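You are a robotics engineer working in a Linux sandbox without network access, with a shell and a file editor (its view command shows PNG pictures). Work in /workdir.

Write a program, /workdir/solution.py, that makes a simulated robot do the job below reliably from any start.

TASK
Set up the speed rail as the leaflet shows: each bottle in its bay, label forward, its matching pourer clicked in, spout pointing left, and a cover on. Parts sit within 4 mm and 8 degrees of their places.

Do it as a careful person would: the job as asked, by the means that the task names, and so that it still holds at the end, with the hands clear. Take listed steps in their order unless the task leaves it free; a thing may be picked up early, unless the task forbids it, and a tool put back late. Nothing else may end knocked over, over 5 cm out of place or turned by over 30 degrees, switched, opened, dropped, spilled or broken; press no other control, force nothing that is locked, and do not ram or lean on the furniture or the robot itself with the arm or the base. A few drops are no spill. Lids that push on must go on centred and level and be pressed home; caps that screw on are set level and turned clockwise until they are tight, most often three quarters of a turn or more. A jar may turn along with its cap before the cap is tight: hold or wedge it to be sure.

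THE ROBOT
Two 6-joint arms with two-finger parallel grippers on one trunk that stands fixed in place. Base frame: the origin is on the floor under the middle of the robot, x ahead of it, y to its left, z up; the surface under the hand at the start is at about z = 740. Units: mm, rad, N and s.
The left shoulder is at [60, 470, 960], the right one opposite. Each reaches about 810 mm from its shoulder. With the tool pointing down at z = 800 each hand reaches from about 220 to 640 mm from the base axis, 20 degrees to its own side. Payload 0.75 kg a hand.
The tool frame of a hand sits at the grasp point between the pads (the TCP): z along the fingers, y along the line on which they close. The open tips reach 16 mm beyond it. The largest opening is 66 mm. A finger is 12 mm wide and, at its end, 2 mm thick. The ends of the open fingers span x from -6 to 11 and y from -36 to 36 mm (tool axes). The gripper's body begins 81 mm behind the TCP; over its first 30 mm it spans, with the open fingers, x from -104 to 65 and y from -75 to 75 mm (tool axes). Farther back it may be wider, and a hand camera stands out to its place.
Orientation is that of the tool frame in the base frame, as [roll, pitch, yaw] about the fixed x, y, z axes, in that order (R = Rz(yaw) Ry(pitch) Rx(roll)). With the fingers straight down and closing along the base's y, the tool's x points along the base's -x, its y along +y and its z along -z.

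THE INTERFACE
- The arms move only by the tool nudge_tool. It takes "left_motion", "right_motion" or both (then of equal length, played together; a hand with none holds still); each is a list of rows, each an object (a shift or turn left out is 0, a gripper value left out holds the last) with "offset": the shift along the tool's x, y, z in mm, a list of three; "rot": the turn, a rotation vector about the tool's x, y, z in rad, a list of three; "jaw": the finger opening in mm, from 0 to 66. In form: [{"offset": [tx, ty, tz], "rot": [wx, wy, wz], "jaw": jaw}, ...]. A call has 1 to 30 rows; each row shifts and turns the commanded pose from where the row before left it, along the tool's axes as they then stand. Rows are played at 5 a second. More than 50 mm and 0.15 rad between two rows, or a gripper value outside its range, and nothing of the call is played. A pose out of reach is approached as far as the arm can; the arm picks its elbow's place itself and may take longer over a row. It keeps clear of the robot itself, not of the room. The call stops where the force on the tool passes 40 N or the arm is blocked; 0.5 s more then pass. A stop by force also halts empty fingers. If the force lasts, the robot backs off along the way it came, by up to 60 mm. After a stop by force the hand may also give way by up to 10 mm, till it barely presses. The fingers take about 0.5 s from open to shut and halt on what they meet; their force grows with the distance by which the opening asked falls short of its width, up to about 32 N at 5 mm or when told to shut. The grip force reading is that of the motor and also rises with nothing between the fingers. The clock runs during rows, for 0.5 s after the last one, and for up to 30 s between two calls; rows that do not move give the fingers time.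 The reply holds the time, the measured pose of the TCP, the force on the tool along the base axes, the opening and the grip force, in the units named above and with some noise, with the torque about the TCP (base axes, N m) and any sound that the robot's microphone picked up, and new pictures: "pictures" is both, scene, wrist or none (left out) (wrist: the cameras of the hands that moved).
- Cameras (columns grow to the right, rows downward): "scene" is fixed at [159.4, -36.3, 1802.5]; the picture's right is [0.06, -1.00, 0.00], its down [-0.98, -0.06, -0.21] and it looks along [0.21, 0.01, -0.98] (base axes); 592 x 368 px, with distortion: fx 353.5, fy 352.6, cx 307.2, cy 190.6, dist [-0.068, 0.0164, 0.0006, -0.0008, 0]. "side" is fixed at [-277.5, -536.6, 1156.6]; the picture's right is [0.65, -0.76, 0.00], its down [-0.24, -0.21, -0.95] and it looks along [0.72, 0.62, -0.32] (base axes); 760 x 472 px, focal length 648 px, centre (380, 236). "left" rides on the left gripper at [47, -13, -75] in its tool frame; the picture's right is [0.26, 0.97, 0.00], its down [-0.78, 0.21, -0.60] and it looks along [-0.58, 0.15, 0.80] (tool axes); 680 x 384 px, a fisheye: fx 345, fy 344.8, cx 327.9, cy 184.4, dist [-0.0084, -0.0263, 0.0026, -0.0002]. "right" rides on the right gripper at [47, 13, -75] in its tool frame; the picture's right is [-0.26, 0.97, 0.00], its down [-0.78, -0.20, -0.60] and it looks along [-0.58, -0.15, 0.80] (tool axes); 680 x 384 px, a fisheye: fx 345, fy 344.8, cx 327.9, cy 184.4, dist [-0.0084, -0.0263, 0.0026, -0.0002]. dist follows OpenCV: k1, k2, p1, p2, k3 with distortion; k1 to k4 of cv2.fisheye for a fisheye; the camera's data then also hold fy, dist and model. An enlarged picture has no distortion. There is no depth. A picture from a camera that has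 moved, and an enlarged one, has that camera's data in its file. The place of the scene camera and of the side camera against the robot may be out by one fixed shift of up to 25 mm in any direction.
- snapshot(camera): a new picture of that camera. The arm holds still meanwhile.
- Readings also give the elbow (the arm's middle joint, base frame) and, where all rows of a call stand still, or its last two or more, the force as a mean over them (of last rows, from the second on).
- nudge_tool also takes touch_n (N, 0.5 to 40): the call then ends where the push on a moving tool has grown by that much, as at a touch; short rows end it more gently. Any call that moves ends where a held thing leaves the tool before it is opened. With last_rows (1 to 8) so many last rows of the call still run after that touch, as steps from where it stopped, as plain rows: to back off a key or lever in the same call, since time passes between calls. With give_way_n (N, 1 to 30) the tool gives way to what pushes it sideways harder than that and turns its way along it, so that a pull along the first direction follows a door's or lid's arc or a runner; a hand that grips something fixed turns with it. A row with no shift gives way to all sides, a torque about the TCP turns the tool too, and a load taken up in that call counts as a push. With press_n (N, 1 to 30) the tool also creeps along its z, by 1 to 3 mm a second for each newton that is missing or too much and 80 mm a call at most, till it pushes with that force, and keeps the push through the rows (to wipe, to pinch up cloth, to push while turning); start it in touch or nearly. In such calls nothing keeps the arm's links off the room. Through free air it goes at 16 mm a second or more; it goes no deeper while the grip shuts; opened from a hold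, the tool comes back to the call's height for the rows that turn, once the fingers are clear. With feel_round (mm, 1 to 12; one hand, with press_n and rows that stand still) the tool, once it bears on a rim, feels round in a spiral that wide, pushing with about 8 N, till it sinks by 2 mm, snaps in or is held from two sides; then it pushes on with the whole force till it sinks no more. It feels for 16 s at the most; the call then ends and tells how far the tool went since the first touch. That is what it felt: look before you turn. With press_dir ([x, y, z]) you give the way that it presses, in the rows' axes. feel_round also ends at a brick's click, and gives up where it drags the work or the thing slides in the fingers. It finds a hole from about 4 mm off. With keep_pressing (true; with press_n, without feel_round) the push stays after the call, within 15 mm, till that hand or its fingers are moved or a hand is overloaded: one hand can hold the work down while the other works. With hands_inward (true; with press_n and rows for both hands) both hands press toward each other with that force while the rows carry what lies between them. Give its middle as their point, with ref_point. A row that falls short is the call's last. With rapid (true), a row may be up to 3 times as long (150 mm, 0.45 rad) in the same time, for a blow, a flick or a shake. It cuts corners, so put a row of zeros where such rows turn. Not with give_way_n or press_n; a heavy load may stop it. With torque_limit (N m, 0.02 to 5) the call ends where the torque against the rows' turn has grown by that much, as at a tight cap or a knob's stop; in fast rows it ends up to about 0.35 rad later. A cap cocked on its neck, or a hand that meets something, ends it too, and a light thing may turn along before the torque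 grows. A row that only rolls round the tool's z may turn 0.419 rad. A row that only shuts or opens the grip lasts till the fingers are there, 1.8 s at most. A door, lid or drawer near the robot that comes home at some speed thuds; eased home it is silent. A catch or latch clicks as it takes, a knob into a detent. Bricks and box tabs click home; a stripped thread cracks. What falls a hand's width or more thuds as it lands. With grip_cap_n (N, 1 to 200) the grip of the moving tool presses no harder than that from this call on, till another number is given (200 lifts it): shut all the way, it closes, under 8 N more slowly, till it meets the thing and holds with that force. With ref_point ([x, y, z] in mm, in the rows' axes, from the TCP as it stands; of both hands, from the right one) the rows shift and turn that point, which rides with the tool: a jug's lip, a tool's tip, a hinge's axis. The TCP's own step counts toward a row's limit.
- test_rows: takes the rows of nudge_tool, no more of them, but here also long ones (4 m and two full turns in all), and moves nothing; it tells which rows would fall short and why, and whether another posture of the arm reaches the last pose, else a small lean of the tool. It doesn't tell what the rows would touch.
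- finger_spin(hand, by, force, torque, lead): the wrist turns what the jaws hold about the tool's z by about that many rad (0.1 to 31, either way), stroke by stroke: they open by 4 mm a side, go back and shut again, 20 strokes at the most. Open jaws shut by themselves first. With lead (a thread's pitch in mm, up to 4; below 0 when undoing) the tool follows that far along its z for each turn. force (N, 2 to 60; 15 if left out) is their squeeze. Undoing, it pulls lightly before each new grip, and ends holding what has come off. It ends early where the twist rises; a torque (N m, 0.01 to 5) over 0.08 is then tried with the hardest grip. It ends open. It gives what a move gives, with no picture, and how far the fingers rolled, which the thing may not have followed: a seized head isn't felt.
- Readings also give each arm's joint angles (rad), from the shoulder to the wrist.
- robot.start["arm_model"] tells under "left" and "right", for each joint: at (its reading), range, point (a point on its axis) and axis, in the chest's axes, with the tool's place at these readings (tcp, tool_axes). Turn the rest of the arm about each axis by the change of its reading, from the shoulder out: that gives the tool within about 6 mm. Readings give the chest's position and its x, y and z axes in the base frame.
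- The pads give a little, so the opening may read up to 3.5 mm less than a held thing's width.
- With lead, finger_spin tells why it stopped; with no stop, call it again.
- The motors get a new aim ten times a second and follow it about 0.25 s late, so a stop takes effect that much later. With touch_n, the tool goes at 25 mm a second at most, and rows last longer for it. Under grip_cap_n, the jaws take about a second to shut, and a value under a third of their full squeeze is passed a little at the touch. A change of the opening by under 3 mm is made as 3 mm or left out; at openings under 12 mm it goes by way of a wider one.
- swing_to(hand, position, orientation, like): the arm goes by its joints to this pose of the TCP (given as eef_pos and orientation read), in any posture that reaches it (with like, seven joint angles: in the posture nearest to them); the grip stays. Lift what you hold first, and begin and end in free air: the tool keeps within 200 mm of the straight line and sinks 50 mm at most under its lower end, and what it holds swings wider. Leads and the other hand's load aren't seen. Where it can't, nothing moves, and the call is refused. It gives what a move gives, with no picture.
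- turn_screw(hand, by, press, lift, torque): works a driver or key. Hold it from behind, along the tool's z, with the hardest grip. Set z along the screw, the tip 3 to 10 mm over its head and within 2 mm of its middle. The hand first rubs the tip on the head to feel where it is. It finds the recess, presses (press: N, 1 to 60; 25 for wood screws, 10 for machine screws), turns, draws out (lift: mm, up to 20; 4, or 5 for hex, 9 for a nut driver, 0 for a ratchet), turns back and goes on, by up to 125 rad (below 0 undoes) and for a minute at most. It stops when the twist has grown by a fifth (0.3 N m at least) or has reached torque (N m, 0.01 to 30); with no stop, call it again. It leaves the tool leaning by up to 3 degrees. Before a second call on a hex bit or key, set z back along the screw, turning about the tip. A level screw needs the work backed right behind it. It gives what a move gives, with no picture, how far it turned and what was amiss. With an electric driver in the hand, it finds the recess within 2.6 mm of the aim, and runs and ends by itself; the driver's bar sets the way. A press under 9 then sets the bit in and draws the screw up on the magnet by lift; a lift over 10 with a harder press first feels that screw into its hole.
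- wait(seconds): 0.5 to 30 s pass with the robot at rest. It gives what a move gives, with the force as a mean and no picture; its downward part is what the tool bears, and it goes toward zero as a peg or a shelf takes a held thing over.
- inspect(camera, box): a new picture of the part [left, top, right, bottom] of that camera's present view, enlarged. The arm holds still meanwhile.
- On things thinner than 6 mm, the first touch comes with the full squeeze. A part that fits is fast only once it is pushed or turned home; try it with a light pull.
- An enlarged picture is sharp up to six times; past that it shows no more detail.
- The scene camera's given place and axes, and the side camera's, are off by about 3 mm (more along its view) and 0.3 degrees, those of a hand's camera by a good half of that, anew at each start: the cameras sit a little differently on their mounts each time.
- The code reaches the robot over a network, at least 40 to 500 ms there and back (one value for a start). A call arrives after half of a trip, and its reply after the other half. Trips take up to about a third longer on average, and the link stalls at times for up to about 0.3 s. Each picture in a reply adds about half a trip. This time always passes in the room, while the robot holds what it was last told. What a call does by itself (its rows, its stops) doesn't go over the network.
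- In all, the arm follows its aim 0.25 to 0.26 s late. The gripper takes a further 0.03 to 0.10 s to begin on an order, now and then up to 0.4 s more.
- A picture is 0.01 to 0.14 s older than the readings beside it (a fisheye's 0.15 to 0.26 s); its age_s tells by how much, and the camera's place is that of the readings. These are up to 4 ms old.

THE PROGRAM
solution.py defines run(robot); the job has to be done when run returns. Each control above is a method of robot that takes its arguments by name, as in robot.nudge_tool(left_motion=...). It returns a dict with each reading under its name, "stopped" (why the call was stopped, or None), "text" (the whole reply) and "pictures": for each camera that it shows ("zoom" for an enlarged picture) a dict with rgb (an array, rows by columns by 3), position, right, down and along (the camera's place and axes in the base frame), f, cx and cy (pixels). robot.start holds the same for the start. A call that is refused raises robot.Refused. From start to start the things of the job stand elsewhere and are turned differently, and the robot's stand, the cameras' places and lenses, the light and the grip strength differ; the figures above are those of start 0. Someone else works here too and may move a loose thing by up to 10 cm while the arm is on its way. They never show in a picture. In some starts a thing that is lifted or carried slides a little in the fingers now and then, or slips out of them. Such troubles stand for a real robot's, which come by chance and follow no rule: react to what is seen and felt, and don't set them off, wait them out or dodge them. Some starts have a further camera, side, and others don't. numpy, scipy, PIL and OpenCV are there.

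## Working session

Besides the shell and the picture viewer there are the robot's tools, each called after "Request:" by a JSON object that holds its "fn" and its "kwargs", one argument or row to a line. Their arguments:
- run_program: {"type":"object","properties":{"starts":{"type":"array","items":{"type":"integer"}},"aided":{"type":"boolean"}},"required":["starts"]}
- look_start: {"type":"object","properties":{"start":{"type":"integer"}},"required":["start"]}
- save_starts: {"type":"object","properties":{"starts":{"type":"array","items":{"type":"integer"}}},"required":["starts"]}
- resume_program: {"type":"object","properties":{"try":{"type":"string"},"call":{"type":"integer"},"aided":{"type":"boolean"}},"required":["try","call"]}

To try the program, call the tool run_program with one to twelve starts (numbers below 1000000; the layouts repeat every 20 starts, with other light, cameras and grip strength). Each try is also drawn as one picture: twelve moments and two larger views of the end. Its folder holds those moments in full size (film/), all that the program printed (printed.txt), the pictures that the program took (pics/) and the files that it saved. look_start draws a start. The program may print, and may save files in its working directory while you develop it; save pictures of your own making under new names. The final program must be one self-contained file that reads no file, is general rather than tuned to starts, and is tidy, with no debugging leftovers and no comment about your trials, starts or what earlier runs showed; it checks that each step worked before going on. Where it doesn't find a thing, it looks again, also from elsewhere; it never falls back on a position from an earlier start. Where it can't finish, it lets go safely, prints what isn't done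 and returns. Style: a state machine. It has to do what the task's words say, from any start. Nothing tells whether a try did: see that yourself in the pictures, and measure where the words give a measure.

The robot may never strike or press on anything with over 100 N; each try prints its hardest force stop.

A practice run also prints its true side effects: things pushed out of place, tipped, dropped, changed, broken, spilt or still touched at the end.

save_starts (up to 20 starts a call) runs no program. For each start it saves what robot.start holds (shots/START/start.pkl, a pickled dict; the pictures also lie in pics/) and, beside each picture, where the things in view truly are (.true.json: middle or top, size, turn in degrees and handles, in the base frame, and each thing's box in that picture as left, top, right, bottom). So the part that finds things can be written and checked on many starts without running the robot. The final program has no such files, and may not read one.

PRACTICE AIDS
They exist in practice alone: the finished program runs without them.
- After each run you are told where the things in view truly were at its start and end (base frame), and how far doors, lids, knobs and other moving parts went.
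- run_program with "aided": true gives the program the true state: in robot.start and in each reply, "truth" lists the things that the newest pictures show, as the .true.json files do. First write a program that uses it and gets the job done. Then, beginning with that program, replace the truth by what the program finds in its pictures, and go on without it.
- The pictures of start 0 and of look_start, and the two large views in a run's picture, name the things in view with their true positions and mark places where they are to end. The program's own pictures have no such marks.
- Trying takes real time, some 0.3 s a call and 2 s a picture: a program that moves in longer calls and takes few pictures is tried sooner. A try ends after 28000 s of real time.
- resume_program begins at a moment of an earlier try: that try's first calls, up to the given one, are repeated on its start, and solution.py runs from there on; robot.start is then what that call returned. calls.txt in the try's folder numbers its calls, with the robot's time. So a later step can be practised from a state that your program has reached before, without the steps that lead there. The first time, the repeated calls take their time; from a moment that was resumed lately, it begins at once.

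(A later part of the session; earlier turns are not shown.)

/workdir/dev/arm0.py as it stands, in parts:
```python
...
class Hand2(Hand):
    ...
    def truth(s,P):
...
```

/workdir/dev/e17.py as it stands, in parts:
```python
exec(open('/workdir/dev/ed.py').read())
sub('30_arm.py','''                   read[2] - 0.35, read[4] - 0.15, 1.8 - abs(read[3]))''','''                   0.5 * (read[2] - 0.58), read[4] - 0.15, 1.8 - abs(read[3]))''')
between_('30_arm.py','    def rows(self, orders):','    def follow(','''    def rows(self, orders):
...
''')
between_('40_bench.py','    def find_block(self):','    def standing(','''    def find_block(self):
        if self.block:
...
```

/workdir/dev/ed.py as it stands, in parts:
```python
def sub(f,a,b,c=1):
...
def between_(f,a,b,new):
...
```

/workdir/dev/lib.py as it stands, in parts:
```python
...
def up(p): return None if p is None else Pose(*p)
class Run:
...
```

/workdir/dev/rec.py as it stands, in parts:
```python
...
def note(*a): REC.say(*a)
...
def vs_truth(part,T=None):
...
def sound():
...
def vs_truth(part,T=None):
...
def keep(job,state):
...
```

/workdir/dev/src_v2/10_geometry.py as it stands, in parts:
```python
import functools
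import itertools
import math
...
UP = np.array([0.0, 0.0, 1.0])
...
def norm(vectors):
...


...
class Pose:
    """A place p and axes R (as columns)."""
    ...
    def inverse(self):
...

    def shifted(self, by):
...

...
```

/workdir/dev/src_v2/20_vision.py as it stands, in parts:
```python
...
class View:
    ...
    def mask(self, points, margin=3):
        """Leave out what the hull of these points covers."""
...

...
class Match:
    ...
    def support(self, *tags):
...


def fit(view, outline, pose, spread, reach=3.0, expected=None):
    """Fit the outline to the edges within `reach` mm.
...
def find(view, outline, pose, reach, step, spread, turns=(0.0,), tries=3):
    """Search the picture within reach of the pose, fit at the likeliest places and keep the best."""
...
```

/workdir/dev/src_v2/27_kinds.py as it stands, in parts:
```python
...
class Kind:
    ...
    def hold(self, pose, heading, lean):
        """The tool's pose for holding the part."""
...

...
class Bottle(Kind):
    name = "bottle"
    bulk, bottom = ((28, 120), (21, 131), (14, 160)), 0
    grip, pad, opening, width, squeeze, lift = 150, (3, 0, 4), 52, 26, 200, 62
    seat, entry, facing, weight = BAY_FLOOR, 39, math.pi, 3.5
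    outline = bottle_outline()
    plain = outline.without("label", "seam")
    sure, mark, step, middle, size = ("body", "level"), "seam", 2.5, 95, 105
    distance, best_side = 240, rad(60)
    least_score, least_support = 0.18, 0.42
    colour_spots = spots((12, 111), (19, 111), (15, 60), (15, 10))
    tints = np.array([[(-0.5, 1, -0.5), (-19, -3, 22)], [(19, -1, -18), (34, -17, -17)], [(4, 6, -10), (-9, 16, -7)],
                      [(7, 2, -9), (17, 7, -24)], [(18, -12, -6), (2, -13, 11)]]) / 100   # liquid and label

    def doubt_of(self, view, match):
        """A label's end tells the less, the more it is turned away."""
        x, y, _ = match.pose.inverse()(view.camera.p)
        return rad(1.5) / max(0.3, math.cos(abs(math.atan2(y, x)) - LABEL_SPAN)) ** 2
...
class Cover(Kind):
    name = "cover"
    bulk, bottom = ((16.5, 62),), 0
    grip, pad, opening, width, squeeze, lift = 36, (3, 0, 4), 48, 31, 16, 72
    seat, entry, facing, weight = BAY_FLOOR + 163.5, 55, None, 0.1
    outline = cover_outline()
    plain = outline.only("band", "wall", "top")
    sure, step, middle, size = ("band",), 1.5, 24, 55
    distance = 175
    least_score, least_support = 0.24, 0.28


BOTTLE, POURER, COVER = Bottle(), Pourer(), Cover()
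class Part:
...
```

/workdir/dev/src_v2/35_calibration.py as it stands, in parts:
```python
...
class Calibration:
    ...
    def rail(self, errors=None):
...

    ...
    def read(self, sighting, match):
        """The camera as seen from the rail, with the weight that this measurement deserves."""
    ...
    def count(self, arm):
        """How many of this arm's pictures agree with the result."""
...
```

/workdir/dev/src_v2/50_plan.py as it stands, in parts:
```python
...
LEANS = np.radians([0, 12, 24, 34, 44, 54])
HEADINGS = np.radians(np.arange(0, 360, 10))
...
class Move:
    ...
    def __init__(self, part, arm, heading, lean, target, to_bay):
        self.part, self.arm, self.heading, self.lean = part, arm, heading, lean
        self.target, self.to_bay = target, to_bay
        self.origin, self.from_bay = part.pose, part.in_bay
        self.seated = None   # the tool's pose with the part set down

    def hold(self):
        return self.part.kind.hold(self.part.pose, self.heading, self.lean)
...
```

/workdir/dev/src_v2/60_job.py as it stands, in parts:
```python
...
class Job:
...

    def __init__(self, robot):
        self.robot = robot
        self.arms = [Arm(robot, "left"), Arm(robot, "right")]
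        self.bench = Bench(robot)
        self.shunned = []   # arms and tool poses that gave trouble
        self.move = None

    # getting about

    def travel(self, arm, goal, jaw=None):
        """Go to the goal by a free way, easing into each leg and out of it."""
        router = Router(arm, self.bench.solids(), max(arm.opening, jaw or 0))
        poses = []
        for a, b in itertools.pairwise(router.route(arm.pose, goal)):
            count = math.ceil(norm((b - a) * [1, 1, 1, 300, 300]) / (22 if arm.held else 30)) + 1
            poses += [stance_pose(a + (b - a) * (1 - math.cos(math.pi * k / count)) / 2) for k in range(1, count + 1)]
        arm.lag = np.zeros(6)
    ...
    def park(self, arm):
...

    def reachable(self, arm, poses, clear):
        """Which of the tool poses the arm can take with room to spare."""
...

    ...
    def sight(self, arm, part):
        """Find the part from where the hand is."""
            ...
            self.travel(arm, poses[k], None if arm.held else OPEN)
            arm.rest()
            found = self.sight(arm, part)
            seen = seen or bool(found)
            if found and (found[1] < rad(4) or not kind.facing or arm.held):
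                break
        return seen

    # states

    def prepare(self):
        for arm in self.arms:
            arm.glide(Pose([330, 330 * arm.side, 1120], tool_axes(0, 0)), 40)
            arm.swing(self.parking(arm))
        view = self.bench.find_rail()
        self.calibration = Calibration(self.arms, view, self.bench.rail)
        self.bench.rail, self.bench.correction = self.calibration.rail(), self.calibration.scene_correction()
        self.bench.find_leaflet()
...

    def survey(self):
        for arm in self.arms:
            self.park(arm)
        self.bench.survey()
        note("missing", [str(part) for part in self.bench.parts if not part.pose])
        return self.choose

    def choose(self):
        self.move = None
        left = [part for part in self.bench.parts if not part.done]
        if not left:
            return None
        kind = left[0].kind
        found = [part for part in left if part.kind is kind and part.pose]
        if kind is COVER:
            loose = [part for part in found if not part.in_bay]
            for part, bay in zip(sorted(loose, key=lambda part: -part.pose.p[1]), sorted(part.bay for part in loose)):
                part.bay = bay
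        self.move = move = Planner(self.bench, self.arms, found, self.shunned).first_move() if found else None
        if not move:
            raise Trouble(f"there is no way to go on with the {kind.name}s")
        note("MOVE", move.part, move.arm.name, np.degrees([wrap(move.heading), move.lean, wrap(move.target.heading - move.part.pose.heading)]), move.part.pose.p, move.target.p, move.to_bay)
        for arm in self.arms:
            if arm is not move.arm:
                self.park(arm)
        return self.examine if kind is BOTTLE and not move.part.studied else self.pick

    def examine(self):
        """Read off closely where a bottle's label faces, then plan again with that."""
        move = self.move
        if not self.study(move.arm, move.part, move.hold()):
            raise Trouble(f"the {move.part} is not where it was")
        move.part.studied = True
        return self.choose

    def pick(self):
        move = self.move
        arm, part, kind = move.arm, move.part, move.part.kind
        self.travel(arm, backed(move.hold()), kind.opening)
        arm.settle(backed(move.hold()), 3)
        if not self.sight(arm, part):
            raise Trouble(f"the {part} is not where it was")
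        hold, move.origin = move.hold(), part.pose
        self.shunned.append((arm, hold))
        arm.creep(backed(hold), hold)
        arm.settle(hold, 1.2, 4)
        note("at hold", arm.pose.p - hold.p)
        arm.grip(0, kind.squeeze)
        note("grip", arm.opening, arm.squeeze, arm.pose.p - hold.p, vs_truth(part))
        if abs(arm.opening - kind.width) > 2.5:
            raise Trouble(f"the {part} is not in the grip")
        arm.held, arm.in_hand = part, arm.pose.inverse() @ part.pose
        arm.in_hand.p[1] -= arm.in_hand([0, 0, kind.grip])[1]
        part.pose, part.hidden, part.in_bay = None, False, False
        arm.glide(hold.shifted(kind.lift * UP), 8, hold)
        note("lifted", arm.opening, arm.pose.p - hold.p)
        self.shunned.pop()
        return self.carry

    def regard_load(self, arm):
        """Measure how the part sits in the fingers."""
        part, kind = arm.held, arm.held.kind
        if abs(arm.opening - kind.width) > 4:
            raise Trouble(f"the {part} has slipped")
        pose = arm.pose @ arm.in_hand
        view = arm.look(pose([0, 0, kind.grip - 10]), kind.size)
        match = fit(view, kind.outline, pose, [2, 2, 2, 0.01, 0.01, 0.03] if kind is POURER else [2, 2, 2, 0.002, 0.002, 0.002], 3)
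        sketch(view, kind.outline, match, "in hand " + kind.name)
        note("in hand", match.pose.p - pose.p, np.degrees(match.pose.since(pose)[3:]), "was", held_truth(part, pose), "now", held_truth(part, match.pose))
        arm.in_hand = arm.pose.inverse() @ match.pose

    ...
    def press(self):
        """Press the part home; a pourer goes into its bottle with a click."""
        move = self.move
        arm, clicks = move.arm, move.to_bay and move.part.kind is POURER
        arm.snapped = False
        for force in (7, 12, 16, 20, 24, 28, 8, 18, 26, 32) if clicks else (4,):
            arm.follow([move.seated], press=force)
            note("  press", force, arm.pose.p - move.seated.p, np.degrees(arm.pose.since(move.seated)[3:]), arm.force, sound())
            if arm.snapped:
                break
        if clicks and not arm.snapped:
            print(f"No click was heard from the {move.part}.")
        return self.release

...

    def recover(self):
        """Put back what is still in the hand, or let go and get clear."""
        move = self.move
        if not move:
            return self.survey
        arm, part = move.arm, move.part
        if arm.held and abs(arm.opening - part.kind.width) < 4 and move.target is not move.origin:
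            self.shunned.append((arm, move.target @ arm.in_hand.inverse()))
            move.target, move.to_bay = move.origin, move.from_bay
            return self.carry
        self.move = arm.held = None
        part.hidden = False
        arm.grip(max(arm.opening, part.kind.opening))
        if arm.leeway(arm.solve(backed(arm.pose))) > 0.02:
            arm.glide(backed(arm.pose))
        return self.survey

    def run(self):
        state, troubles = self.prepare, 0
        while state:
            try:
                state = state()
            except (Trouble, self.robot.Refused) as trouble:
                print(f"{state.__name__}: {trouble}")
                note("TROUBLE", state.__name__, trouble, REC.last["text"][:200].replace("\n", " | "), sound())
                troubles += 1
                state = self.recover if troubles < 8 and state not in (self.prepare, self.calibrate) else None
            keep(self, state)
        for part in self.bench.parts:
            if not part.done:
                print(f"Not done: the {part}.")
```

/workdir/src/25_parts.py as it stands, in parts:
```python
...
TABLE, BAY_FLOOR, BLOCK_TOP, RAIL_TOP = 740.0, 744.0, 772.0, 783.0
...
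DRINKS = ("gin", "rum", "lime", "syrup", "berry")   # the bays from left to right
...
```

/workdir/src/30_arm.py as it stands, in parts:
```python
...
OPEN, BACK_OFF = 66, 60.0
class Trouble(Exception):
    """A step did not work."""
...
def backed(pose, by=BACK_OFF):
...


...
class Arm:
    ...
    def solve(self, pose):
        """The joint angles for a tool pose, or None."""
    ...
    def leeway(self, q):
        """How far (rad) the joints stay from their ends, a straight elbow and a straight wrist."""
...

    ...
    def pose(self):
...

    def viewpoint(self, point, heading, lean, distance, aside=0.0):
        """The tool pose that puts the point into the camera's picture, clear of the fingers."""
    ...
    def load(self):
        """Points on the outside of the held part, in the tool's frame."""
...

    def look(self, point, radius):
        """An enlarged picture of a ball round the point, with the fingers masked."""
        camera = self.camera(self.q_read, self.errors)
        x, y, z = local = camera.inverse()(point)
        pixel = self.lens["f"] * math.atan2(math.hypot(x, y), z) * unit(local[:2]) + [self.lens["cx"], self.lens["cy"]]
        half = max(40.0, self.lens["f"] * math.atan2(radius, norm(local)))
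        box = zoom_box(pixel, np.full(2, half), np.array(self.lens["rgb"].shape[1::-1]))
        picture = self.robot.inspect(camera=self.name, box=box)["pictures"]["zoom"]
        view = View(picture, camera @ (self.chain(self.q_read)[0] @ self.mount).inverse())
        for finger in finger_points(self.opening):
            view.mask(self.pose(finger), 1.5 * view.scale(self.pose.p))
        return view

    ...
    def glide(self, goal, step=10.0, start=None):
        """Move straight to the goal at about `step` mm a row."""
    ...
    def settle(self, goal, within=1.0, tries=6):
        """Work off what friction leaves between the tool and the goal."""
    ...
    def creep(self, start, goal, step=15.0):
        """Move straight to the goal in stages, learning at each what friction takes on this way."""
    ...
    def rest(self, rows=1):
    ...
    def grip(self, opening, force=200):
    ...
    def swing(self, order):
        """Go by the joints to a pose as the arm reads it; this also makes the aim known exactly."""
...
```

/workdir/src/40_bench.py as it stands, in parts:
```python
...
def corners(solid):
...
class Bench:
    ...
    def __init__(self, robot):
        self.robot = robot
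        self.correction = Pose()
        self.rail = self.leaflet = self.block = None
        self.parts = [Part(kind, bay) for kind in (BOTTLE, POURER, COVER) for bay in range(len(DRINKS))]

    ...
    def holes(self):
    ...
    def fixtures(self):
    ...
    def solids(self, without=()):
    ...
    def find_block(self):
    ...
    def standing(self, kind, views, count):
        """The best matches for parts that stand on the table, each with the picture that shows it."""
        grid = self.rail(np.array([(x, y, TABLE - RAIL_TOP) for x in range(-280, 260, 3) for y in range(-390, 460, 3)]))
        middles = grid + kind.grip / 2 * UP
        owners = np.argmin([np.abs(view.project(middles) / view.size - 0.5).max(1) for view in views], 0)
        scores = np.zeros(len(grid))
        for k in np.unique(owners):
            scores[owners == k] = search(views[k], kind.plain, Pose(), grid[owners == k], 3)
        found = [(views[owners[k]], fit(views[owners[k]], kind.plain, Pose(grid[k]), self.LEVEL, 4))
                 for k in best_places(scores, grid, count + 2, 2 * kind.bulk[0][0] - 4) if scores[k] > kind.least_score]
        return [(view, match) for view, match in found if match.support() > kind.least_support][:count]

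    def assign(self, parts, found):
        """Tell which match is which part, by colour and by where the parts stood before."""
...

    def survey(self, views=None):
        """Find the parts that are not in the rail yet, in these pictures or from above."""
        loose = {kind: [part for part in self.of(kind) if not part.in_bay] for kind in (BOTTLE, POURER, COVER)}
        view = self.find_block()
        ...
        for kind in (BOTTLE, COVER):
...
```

View /workdir/runs/021_start5/film.png

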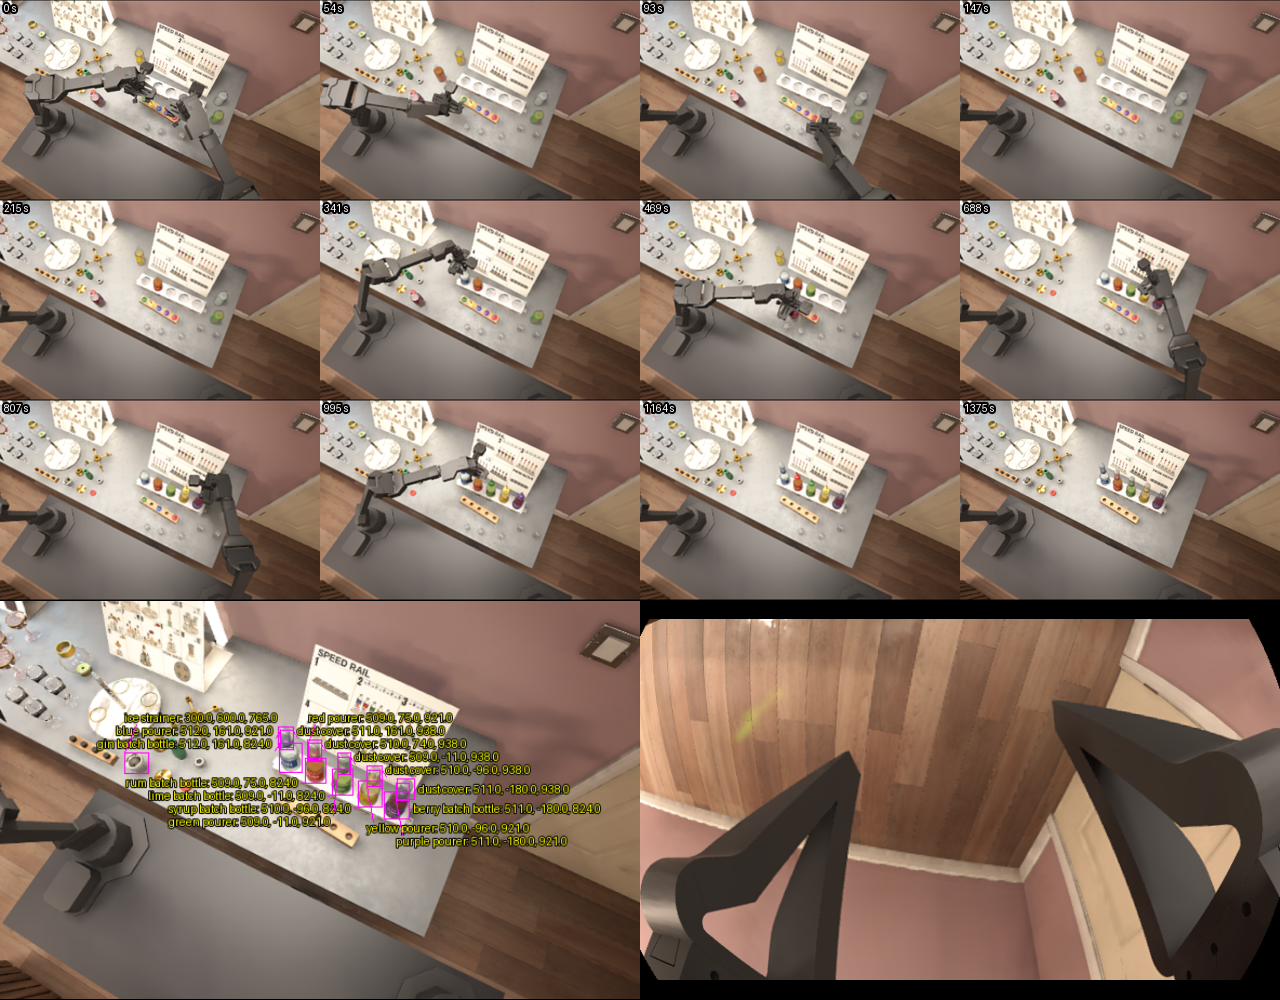

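```bash
cd /workdir; cat > dev/fin.py <<'EOF'
exec(open('/workdir/dev/lib.py').read())
def final(run):
    R=Run(run); T={}; covers=[]
    idx=[i for i,e in enumerate(R.log) if e[0]=='inspect' and e[2]['camera']=='scene' and e[3].get('truth')][-10:]
    for i in idx:
        for t in R.log[i][3]['truth']:
            if 'cover' in t['name']: covers.append(t)
            else: T[t['name']]=t
    B=np.array([T[f'{d} batch bottle']['centre'] for d in DRINKS],float)
    ST=pickle.load(open(R.dir+'/states.pkl','rb')); rail=up(ST[max(ST)][1]['rail'])
    G=rail(np.array([[0,85*(2-k),0] for k in range(5)])); E=(B-G)[:,:2]; c=E.mean(0)
    print(run,'offset',c)
    for k,(d,col) in enumerate(zip(DRINKS,('blue','red','green','yellow','purple'))):
        p=T[col+' pourer']; cv=min(covers,key=lambda t:norm(np.array(t['centre'][:2])-p['centre'][:2]))
        print(f"  {d:6s} bottle {E[k]-c} z{B[k,2]:.0f} yaw {T[d+' batch bottle']['yaw']}  pourer {np.array(p['centre'])-B[k]-[0,0,97]} yaw {p['yaw']}  cover {np.array(cv['centre'])-p['centre']-[0,0,17]} tilt {cv['tilt']}")
if __name__=='__main__':
    for r in sys.argv[1:]: final(r)
EOF
python dev/fin.py 021_start{0,3,4,5}
```

```text
021_start0 offset [-3.06 -3.42]
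  gin    bottle [-0.53  1.2 ] z824 yaw -90.0  pourer [0. 0. 0.] yaw -89.0  cover [-1.  1.  0.] tilt 0
  rum    bottle [-0.16 -1.8 ] z824 yaw -90.0  pourer [0. 0. 0.] yaw -90.0  cover [0. 0. 0.] tilt 0
  lime   bottle [-0.8 -0.8] z824 yaw -89.0  pourer [0. 0. 0.] yaw -89.0  cover [0. 0. 0.] tilt 0
  syrup  bottle [0.56 0.2 ] z824 yaw -88.0  pourer [0. 0. 0.] yaw -91.0  cover [0. 1. 0.] tilt 0
  berry  bottle [0.93 1.2 ] z824 yaw -91.0  pourer [0. 0. 0.] yaw -90.0  cover [ 0. -1.  0.] tilt 0
021_start3 offset [-1.31  8.52]
  gin    bottle [-1.74  1.  ] z824 yaw -90.0  pourer [0. 0. 0.] yaw -89.0  cover [-1.  0.  0.] tilt 0
  rum    bottle [0.73 0.  ] z824 yaw -90.0  pourer [0. 0. 0.] yaw -90.0  cover [1. 0. 0.] tilt 0
  lime   bottle [0.2 3. ] z824 yaw -90.0  pourer [0. 0. 0.] yaw -87.0  cover [0. 0. 0.] tilt 0
  syrup  bottle [-1.33 -3.  ] z824 yaw -90.0  pourer [0. 0. 0.] yaw -92.0  cover [-1.  0.  0.] tilt 0
  berry  bottle [ 2.14 -1.  ] z824 yaw -89.0  pourer [0. 0. 0.] yaw -89.0  cover [0. 0. 0.] tilt 0
021_start4 offset [-3.4   3.91]
  gin    bottle [-1.22  0.2 ] z824 yaw -90.0  pourer [0. 0. 0.] yaw -89.0  cover [0. 0. 0.] tilt 0
  rum    bottle [-0.01 -0.8 ] z824 yaw -92.0  pourer [0. 0. 0.] yaw -89.0  cover [-1.  0.  0.] tilt 0
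  lime   bottle [1.2 1.2] z824 yaw -90.0  pourer [0. 0. 0.] yaw -91.0  cover [0. 0. 0.] tilt 0
  syrup  bottle [1.41 1.2 ] z824 yaw -92.0  pourer [0. 0. 0.] yaw -89.0  cover [0. 0. 0.] tilt 0
  berry  bottle [-1.38 -1.8 ] z824 yaw -90.0  pourer [0. 0. 0.] yaw -89.0  cover [0. 0. 0.] tilt 0
021_start5 offset [-6.75 -1.49]
  gin    bottle [1.98 1.2 ] z824 yaw -90.0  pourer [0. 0. 0.] yaw -90.0  cover [-1.  0.  0.] tilt 0
  rum    bottle [-1.11  0.2 ] z824 yaw -90.0  pourer [0. 0. 0.] yaw -88.0  cover [ 1. -1.  0.] tilt 0
  lime   bottle [-1.2 -0.8] z824 yaw -91.0  pourer [0. 0. 0.] yaw -92.0  cover [0. 0. 0.] tilt 0
  syrup  bottle [-0.29 -0.8 ] z824 yaw -91.0  pourer [0. 0. 0.] yaw -90.0  cover [0. 0. 0.] tilt 0
  berry  bottle [0.62 0.2 ] z824 yaw -90.0  pourer [0. 0. 0.] yaw -90.0  cover [0. 0. 0.] tilt 0
```

```bash
cd /workdir; cat > dev/e18.py <<'EOF'
exec(open('/workdir/dev/ed.py').read())
sub('27_kinds.py','least_score, least_support = 0.18, 0.42','least_score, least_support, range = 0.18, 0.42, 490')
sub('27_kinds.py','least_score, least_support = 0.24, 0.28','least_score, least_support, range = 0.22, 0.2, 400')
sub('27_kinds.py','least_support, range','least_support, leftmost',2)
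sub('40_bench.py','for y in range(-390, 460, 3)]))','for y in range(-390, kind.leftmost, 3)]))')
sub('40_bench.py','''        found = [(views[owners[k]], fit(''','''        scores *= 0.75 ** np.sum([norm(grid - place) < 15 for place in self.false_alarms], 0)
        found = [(views[owners[k]], fit(''')
sub('40_bench.py','''        self.parts = [Part(kind, bay)''','''        self.false_alarms = []   # places where a closer look did not bear out a find
        self.parts = [Part(kind, bay)''')
sub('50_plan.py','''        self.seated = None   # the tool's pose with the part set down
''','''        self.seated = None   # the tool's pose with the part set down
        self.setbacks = 0
''')
sub('30_arm.py','''    def look(self, point, radius):''','''    def grips(self):
        """Whether the fingers still have the held part between them."""
        return bool(self.held) and abs(self.opening - self.held.kind.width) < 4

    def look(self, point, radius):''')
sub('60_job.py','''        if abs(arm.opening - kind.width) > 4:
            raise Trouble(f"the {part} has slipped")''','''        if not arm.grips():
            raise Trouble(f"the {part} has slipped")''')
between_('60_job.py','    def survey(self):','    def choose(self):','''    def survey(self):
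        for arm in self.arms:
            self.park(arm)
        self.bench.survey()
        note("missing", [str(part) for part in self.bench.parts if not part.pose])
        return self.choose if all(part.pose for part in self.due()) else self.search

    def search(self):
        """Look over the table with the hands' cameras for what is not found from above."""
        bench, views = self.bench, []
        for arm in self.arms:
            for point in bench.rail([(x, y * arm.side, TABLE - RAIL_TOP) for y in (310, 100) for x in (110, -50, -190)]):
                poses = [arm.viewpoint(point, heading, lean, 330) for lean in LEANS[:3] for heading in HEADINGS[::3]]
                poses = [poses[k] for k in self.reachable(arm, poses, 40)]
                if poses:
                    self.travel(arm, max(poses, key=lambda pose: arm.leeway(arm.solve(pose))), OPEN)
                    arm.rest()
                    views.append(arm.look(point, 190))
            self.park(arm)
        missing = [part for part in self.due() if not part.pose]
        bench.survey(views, missing)
        for part in missing:
            part.hidden = bool(part.pose)
        note("searched", [vs_truth(part, list(REC.truth.values())) for part in missing])
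        return self.choose

''')
between_('60_job.py','    def choose(self):','        if kind is COVER:','''    def choose(self):
        self.move = None
        if not self.due():
            return None
        kind, found = self.due()[0].kind, [part for part in self.due() if part.pose]
''')
sub('60_job.py','''    # getting about
''','''    def due(self):
        """The parts of the present step that are not done yet."""
        left = [part for part in self.bench.parts if not part.done]
        return [part for part in left if part.kind is left[0].kind]

    # getting about
''')
sub('60_job.py','''            raise Trouble(f"the {move.part} is not where it was")
        move.part.studied = True''','''            raise self.not_there(move.part)
        move.part.studied = True''')
sub('60_job.py','''        self.travel(arm, backed(move.hold()), kind.opening)
        arm.settle(backed(move.hold()), 3)
        if not self.sight(arm, part):
            raise Trouble(f"the {part} is not where it was")
        hold, move.origin = move.hold(), part.pose
        self.shunned.append((arm, hold))
''','''        self.shunned.append((arm, move.hold()))
        self.travel(arm, backed(move.hold()), kind.opening)
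        arm.settle(backed(move.hold()), 3)
        if not self.sight(arm, part):
            raise self.not_there(part)
        hold, move.origin = move.hold(), part.pose
''')
sub('60_job.py','''    # states
''','''    def not_there(self, part):
        self.bench.false_alarms.append(part.pose.p)
        part.hidden = False
        return Trouble(f"the {part} is not where it was")

    # states
''')
sub('60_job.py','''            if arm.snapped:
                break''','''            if arm.snapped or norm(arm.force) > 34:
                break''')
sub('60_job.py','''        arm.snapped = False
''','''        arm.snapped, move.pressed = False, clicks
''')
sub('50_plan.py','''        self.setbacks = 0
''','''        self.pressed, self.setbacks = False, 0
''')
between_('60_job.py','    def recover(self):',None,'''    def recover(self):
        """After a trouble, go on with what is still in the hand, or else get clear and look again."""
        move = self.move
        if move and move.arm.grips():
            move.setbacks += 1
            return self.release if move.pressed else self.retry if move.setbacks < 6 else self.abandon
        self.move = None
        if move:
            arm, arm.held = move.arm, None
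            arm.grip(max(arm.opening, move.part.kind.opening))
            if arm.leeway(arm.solve(backed(arm.pose))) > 0.02:
                arm.glide(backed(arm.pose))
        for arm in self.arms:
            arm.swing(arm.aim)
        return self.survey

    def retry(self):
        """Lift the part clear and carry it again; if that fails too, take it back to where it stood."""
        move = self.move
        arm, kind = move.arm, move.part.kind
        for end in (move.origin, move.target):
            *aside, rise = end.p + kind.lift * UP - arm.pose(arm.in_hand.p)
            if norm(aside) < 25 and rise > 5:
                arm.glide(arm.pose.shifted(rise * UP), 8)
        arm.swing(arm.aim)
        if move.setbacks == 3:
            self.shunned.append((arm, move.target @ arm.in_hand.inverse()))
            move.target, move.to_bay = move.origin, move.from_bay
        return self.carry

    def abandon(self):
        """Set the held part down on what is under it, let go and stop."""
        arm, kind = self.move.arm, self.move.part.kind
        with contextlib.suppress(Blocked):
            arm.creep(arm.pose, arm.pose.shifted((TABLE - kind.bottom - arm.pose(arm.in_hand.p)[2]) * UP), 8)
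        arm.held = None
        arm.grip(kind.opening)
        with contextlib.suppress(Blocked):
            arm.glide(backed(arm.pose))

    def run(self):
        state, troubles = self.prepare, []
        while state:
            try:
                state = state()
            except (Trouble, self.robot.Refused) as trouble:
                print(f"{state.__name__}: {trouble}")
                note("TROUBLE", state.__name__, trouble, sound())
                troubles.append(sum(part.done for part in self.bench.parts))
                spent = troubles.count(troubles[-1]) > 10 and not any(arm.grips() for arm in self.arms)
                state = None if spent or state in (self.prepare, self.calibrate, self.abandon) else self.recover
            keep(self, state)
        for part in self.bench.parts:
            if not part.done:
                print(f"Not done: the {part}.")
''')
sub('10_geometry.py','import functools\n','import contextlib\nimport functools\n')
between_('40_bench.py','    def survey(self, views=None):',None,'''    def survey(self, views=None, parts=None):
        """Find the parts that are not in the rail yet from above, or only these parts in these pictures."""
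        parts = parts or [part for part in self.parts if not part.in_bay]
        sought = {kind: [part for part in parts if part.kind is kind] for kind in (BOTTLE, POURER, COVER)}
        if not views:
            view = self.find_block()
            pourers = [find(view, POURER.plain, Pose(hole), 5, 1.2, self.LEVEL) for hole in self.holes()]
            self.assign(sought[POURER], [(view, match) for match in pourers if match.support("flange") > 0.45])
            views = [self.look(self.rail([x, y, 0]), 170) for x in (-180, 0, 180) for y in (-260, 30, 320)]
        for kind in (BOTTLE, COVER):
            if sought[kind]:
                known = [part for part in self.parts if part.pose and part not in sought[kind]]
                hiding = [solid for part in known if kind is COVER or part.kind is BOTTLE for solid in part.kind.solids(part.pose.p)]
                for view, solid in itertools.product(views, self.fixtures()[:2] + self.fixtures()[3:] + hiding):
                    view.mask(corners(solid))
                self.assign(sought[kind], self.standing(kind, views, len(sought[kind])))
''')
EOF
python dev/e18.py; dev/mk.sh dev/main.py; python -c "import solution"
```

```text
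(no output)
```

Request:
{"fn": "run_program", "kwargs": {
  "starts": [1,2,6,7,8,9,10,11,12,13,14,15],
  "aided": true
}}

```text
start 1: the simulator could not run this start; take another

start 2: the simulator could not run this start; take another

start 6: the program ran to its end; ended at 1565 s after 1037 calls; force stops 0; side effects: none; picture: runs/022_start6/film.png
truly, at the start (base frame, mm): gin batch bottle middle [614.0, -290.0, 820.0], turned 135.0 degrees; dust cover middle [376.0, -135.0, 771.0], turned 86.0 degrees; rum batch bottle middle [374.0, 339.0, 820.0], turned 89.0 degrees; dust cover middle [231.0, -40.0, 771.0], turned -179.0 degrees; lime batch bottle middle [482.0, -279.0, 820.0], turned -36.0 degrees; dust cover middle [367.0, -56.0, 771.0], turned -147.0 degrees; syrup batch bottle middle [576.0, 372.0, 820.0], turned 2.0 degrees; dust cover middle [308.0, -161.0, 771.0], turned 75.0 degrees; berry batch bottle middle [293.0, 397.0, 820.0], turned -67.0 degrees; dust cover middle [349.0, -293.0, 771.0], turned -147.0 degrees; blue pourer middle [315.0, 160.0, 789.0], turned -66.0 degrees; red pourer middle [305.0, 57.0, 789.0], turned -146.0 degrees; green pourer middle [325.0, 264.0, 789.0], turned -21.0 degrees; yellow pourer middle [320.0, 212.0, 789.0], turned -96.0 degrees; purple pourer middle [310.0, 109.0, 789.0], turned -116.0 degrees; pourer block middle [315.0, 160.0, 756.0], turned -96.0 degrees
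truly, at the end (base frame, mm): gin batch bottle middle [461.0, 211.0, 824.0], turned -90.0 degrees; dust cover middle [462.0, 41.0, 938.0], turned 117.0 degrees; rum batch bottle middle [460.0, 124.0, 824.0], turned -90.0 degrees; dust cover middle [460.0, 125.0, 938.0], turned -114.0 degrees; lime batch bottle middle [461.0, 40.0, 824.0], turned -89.0 degrees; dust cover middle [462.0, 211.0, 938.0], turned -144.0 degrees; syrup batch bottle middle [461.0, -44.0, 824.0], turned -89.0 degrees; dust cover middle [460.0, -44.0, 938.0], turned 134.0 degrees; berry batch bottle middle [461.0, -130.0, 824.0], turned -90.0 degrees; dust cover middle [461.0, -131.0, 938.0], turned 163.0 degrees; blue pourer middle [461.0, 211.0, 921.0], turned -90.0 degrees; red pourer middle [460.0, 124.0, 921.0], turned -89.0 degrees; green pourer middle [461.0, 40.0, 921.0], turned -89.0 degrees; yellow pourer middle [461.0, -44.0, 921.0], turned -91.0 degrees; purple pourer middle [461.0, -130.0, 921.0], turned -90.0 degrees; ice strainer middle [250.0, 650.0, 765.0], turned 90.0 degrees
truly, parts that move: light switch rocker turns from -7 (shut) to 7 (open) degrees: 7 at the start, 7 to 7 on the way, 7 at the end
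pick: stopped in row 6 (right hand): the held thing left the tool; the commanded pose is now the measured one
pick: the rum cover is not where it was

start 7: the simulator could not run this start; take another

start 8: the program ran to its end; ended at 2056 s after 1159 calls; force stops 0; side effects: none; picture: runs/022_start8/film.png
truly, at the start (base frame, mm): gin batch bottle middle [569.0, -274.0, 820.0], turned 94.0 degrees; dust cover middle [262.0, -121.0, 771.0], turned 110.0 degrees; rum batch bottle middle [382.0, 271.0, 820.0], turned -13.0 degrees; dust cover middle [324.0, -136.0, 771.0], turned -41.0 degrees; lime batch bottle middle [469.0, -298.0, 820.0], turned 164.0 degrees; dust cover middle [231.0, -213.0, 771.0], turned 85.0 degrees; syrup batch bottle middle [517.0, 287.0, 820.0], turned -140.0 degrees; dust cover middle [395.0, -281.0, 771.0], turned 146.0 degrees; berry batch bottle middle [294.0, 334.0, 820.0], turned 106.0 degrees; dust cover middle [262.0, -290.0, 771.0], turned -131.0 degrees; blue pourer middle [290.0, 82.0, 789.0], turned -45.0 degrees; red pourer middle [316.0, -19.0, 789.0], turned -125.0 degrees; green pourer middle [264.0, 183.0, 789.0], turned 0.0 degrees; yellow pourer middle [277.0, 133.0, 789.0], turned -75.0 degrees; purple pourer middle [303.0, 32.0, 789.0], turned -95.0 degrees; pourer block middle [290.0, 82.0, 756.0], turned -75.0 degrees
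truly, at the end (base frame, mm): gin batch bottle middle [462.0, 158.0, 824.0], turned -91.0 degrees; dust cover middle [262.0, -121.0, 771.0], turned 110.0 degrees; rum batch bottle middle [462.0, 74.0, 824.0], turned -88.0 degrees; dust cover middle [324.0, -136.0, 771.0], turned -41.0 degrees; lime batch bottle middle [462.0, -9.0, 824.0], turned -88.0 degrees; dust cover middle [231.0, -213.0, 771.0], turned 85.0 degrees; syrup batch bottle middle [461.0, -95.0, 824.0], turned -90.0 degrees; dust cover middle [395.0, -281.0, 771.0], turned 146.0 degrees; berry batch bottle middle [461.0, -179.0, 824.0], turned -91.0 degrees; dust cover middle [262.0, -290.0, 771.0], turned -131.0 degrees; blue pourer middle [462.0, 158.0, 921.0], turned -90.0 degrees; red pourer middle [462.0, 74.0, 921.0], turned -89.0 degrees; green pourer middle [334.0, 61.0, 765.0], turned 38.0 degrees; yellow pourer middle [461.0, -95.0, 921.0], turned -89.0 degrees; purple pourer middle [461.0, -179.0, 921.0], turned -91.0 degrees; ice strainer middle [250.0, 600.0, 765.0], turned 90.0 degrees
truly, parts that move: light switch rocker turns from -7 (shut) to 7 (open) degrees: 7 at the start, 7 to 7 on the way, 7 at the end
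carry: the lime pourer has slipped
choose: there is no way to go on with the pourers
choose: there is no way to go on with the pourers
choose: there is no way to go on with the pourers
choose: there is no way to go on with the pourers
choose: there is no way to go on with the pourers
choose: there is no way to go on with the pourers
choose: there is no way to go on with the pourers
choose: there is no way to go on with the pourers
choose: there is no way to go on with the pourers
choose: there is no way to go on with the pourers
Not done: the lime pourer.
Not done: the gin cover.
Not done: the rum cover.
Not done: the lime cover.
Not done: the syrup cover.
Not done: the berry cover.

start 9: the program ran to its end; ended at 1555 s after 993 calls; force stops 0; side effects: none; picture: runs/022_start9/film.png
truly, at the start (base frame, mm): gin batch bottle middle [608.0, -285.0, 820.0], turned -75.0 degrees; dust cover middle [323.0, -64.0, 771.0], turned 88.0 degrees; rum batch bottle middle [411.0, 319.0, 820.0], turned -154.0 degrees; dust cover middle [388.0, -77.0, 771.0], turned 16.0 degrees; lime batch bottle middle [483.0, -247.0, 820.0], turned -2.0 degrees; dust cover middle [266.0, -62.0, 771.0], turned 57.0 degrees; syrup batch bottle middle [704.0, 420.0, 820.0], turned -99.0 degrees; dust cover middle [317.0, -222.0, 771.0], turned 69.0 degrees; berry batch bottle middle [316.0, 394.0, 820.0], turned 128.0 degrees; dust cover middle [391.0, -261.0, 771.0], turned 118.0 degrees; blue pourer middle [322.0, 130.0, 789.0], turned -37.0 degrees; red pourer middle [362.0, 34.0, 789.0], turned -117.0 degrees; green pourer middle [282.0, 226.0, 789.0], turned 8.0 degrees; yellow pourer middle [302.0, 178.0, 789.0], turned -67.0 degrees; purple pourer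 middle [342.0, 82.0, 789.0], turned -87.0 degrees; pourer block middle [322.0, 130.0, 756.0], turned -67.0 degrees
truly, at the end (base frame, mm): gin batch bottle middle [508.0, 208.0, 824.0], turned -91.0 degrees; dust cover middle [511.0, 124.0, 938.0], turned 108.0 degrees; rum batch bottle middle [512.0, 124.0, 824.0], turned -90.0 degrees; dust cover middle [509.0, 42.0, 938.0], turned 47.0 degrees; lime batch bottle middle [509.0, 42.0, 824.0], turned -93.0 degrees; dust cover middle [508.0, 207.0, 938.0], turned 58.0 degrees; syrup batch bottle middle [509.0, -46.0, 824.0], turned -89.0 degrees; dust cover middle [509.0, -45.0, 938.0], turned 119.0 degrees; berry batch bottle middle [508.0, -128.0, 824.0], turned -91.0 degrees; dust cover middle [509.0, -128.0, 938.0], turned 67.0 degrees; blue pourer middle [508.0, 208.0, 921.0], turned -93.0 degrees; red pourer middle [512.0, 124.0, 921.0], turned -92.0 degrees; green pourer middle [509.0, 42.0, 921.0], turned -90.0 degrees; yellow pourer middle [509.0, -46.0, 921.0], turned -88.0 degrees; purple pourer middle [508.0, -128.0, 921.0], turned -90.0 degrees; ice strainer middle [300.0, 650.0, 765.0], turned 90.0 degrees
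pick: the syrup pourer is not in the grip
pick: the syrup pourer is not in the grip

start 10: the simulator could not run this start; take another

start 11: the simulator could not run this start; take another

start 12: the simulator could not run this start; take another

start 13: the simulator could not run this start; take another

start 14: the simulator could not run this start; take another

start 15: the program ran to its end; ended at 1896 s after 1053 calls; force stops 0; side effects: none; picture: runs/022_start15/film.png
truly, at the start (base frame, mm): gin batch bottle middle [600.0, -284.0, 820.0], turned -87.0 degrees; dust cover middle [366.0, -51.0, 771.0], turned 127.0 degrees; rum batch bottle middle [415.0, 303.0, 820.0], turned 25.0 degrees; dust cover middle [421.0, -159.0, 771.0], turned -74.0 degrees; lime batch bottle middle [398.0, -317.0, 820.0], turned 37.0 degrees; dust cover middle [279.0, -188.0, 771.0], turned 34.0 degrees; syrup batch bottle middle [587.0, 303.0, 820.0], turned 136.0 degrees; dust cover middle [410.0, -232.0, 771.0], turned 66.0 degrees; berry batch bottle middle [297.0, 287.0, 820.0], turned -54.0 degrees; dust cover middle [315.0, -331.0, 771.0], turned -45.0 degrees; blue pourer middle [292.0, 82.0, 789.0], turned -55.0 degrees; red pourer middle [300.0, -22.0, 789.0], turned -135.0 degrees; green pourer middle [283.0, 186.0, 789.0], turned -10.0 degrees; yellow pourer middle [288.0, 134.0, 789.0], turned -85.0 degrees; purple pourer middle [296.0, 30.0, 789.0], turned -105.0 degrees; pourer block middle [292.0, 82.0, 756.0], turned -85.0 degrees
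truly, at the end (base frame, mm): gin batch bottle middle [508.0, 161.0, 824.0], turned -90.0 degrees; dust cover middle [508.0, 161.0, 938.0], turned 127.0 degrees; rum batch bottle middle [509.0, 76.0, 824.0], turned -91.0 degrees; dust cover middle [510.0, 75.0, 938.0], turned -45.0 degrees; lime batch bottle middle [510.0, -10.0, 824.0], turned -91.0 degrees; dust cover middle [510.0, -10.0, 938.0], turned -47.0 degrees; syrup batch bottle middle [509.0, -93.0, 824.0], turned -91.0 degrees; dust cover middle [509.0, -93.0, 938.0], turned -1.0 degrees; berry batch bottle middle [512.0, -181.0, 824.0], turned -90.0 degrees; dust cover middle [513.0, -181.0, 938.0], turned -84.0 degrees; blue pourer middle [508.0, 161.0, 921.0], turned -90.0 degrees; red pourer middle [509.0, 76.0, 921.0], turned -90.0 degrees; green pourer middle [510.0, -10.0, 921.0], turned -90.0 degrees; yellow pourer middle [509.0, -93.0, 921.0], turned -89.0 degrees; purple pourer middle [512.0, -181.0, 921.0], turned -90.0 degrees; ice strainer middle [300.0, 600.0, 765.0], turned 90.0 degrees
```

```bash
cd /workdir; ls -d runs/022*; for d in runs/022*; do echo $d $(ls $d | tr '\n' ' ') $(wc -l < $d/out.txt 2>/dev/null); done; free -g; df -h /workdir | tail -1; du -sh runs
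```

```text
runs/022_start1
runs/022_start10
runs/022_start11
runs/022_start12
runs/022_start13
runs/022_start14
runs/022_start15
runs/022_start2
runs/022_start6
runs/022_start7
runs/022_start8
runs/022_start9
runs/022_start1 out.txt pics printed.txt solution.py 2
runs/022_start10 out.txt pics printed.txt solution.py 0
runs/022_start11 out.txt pics printed.txt solution.py 0
runs/022_start12 out.txt pics printed.txt solution.py 0
runs/022_start13 out.txt pics printed.txt solution.py 1
runs/022_start14 out.txt pics printed.txt solution.py 0
runs/022_start15 calls.txt film film.png log.pkl out.txt pics printed.txt sk solution.py states.pkl 432
runs/022_start2 out.txt pics printed.txt solution.py 0
runs/022_start6 calls.txt film film.png log.pkl out.txt pics printed.txt sk solution.py states.pkl 425
runs/022_start7 out.txt pics printed.txt solution.py 2
runs/022_start8 calls.txt film film.png log.pkl out.txt pics printed.txt sk solution.py states.pkl 277
runs/022_start9 calls.txt film film.png log.pkl out.txt pics printed.txt sk solution.py states.pkl 404
               total        used        free      shared  buff/cache   available
Mem:               3           0           3           0           0           3
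Swap:              0           0           0
/dev/vda        252G  4.4G   77G   6% /
2.9G	runs
```

```bash
cd /workdir; for s in 6 8 9 15; do echo == $s; grep "TROUBLE\|CRASH\|STUCK\|END\|missing \['\|searched" runs/022_start$s/out.txt | cut -c1-200 | head -8; done
```

```text
== 6
[164] TROUBLE pick stopped in row 6 (right hand): the held thing left the tool; the commanded pose is now the measured one 
[779] TROUBLE pick the rum cover is not where it was 
[1037] END wall 2564.1 rail [464.71  33.54 783.  ] -0.79
== 8
[635] TROUBLE carry the lime pourer has slipped 
[651] missing ['lime pourer']
[691] searched ['lime pourer: None no truth']
[691] TROUBLE choose there is no way to go on with the pourers 
[703] missing ['lime pourer']
[743] searched ['lime pourer: None no truth']
[743] TROUBLE choose there is no way to go on with the pourers 
[755] missing ['lime pourer']
== 9
[579] TROUBLE pick the syrup pourer is not in the grip 
[607] TROUBLE pick the syrup pourer is not in the grip 
[993] END wall 2524.74 rail [515.17  37.08 783.  ] -0.18
== 15
[1053] END wall 2706.9 rail [512.38 -11.33 783.  ] -0.29
```

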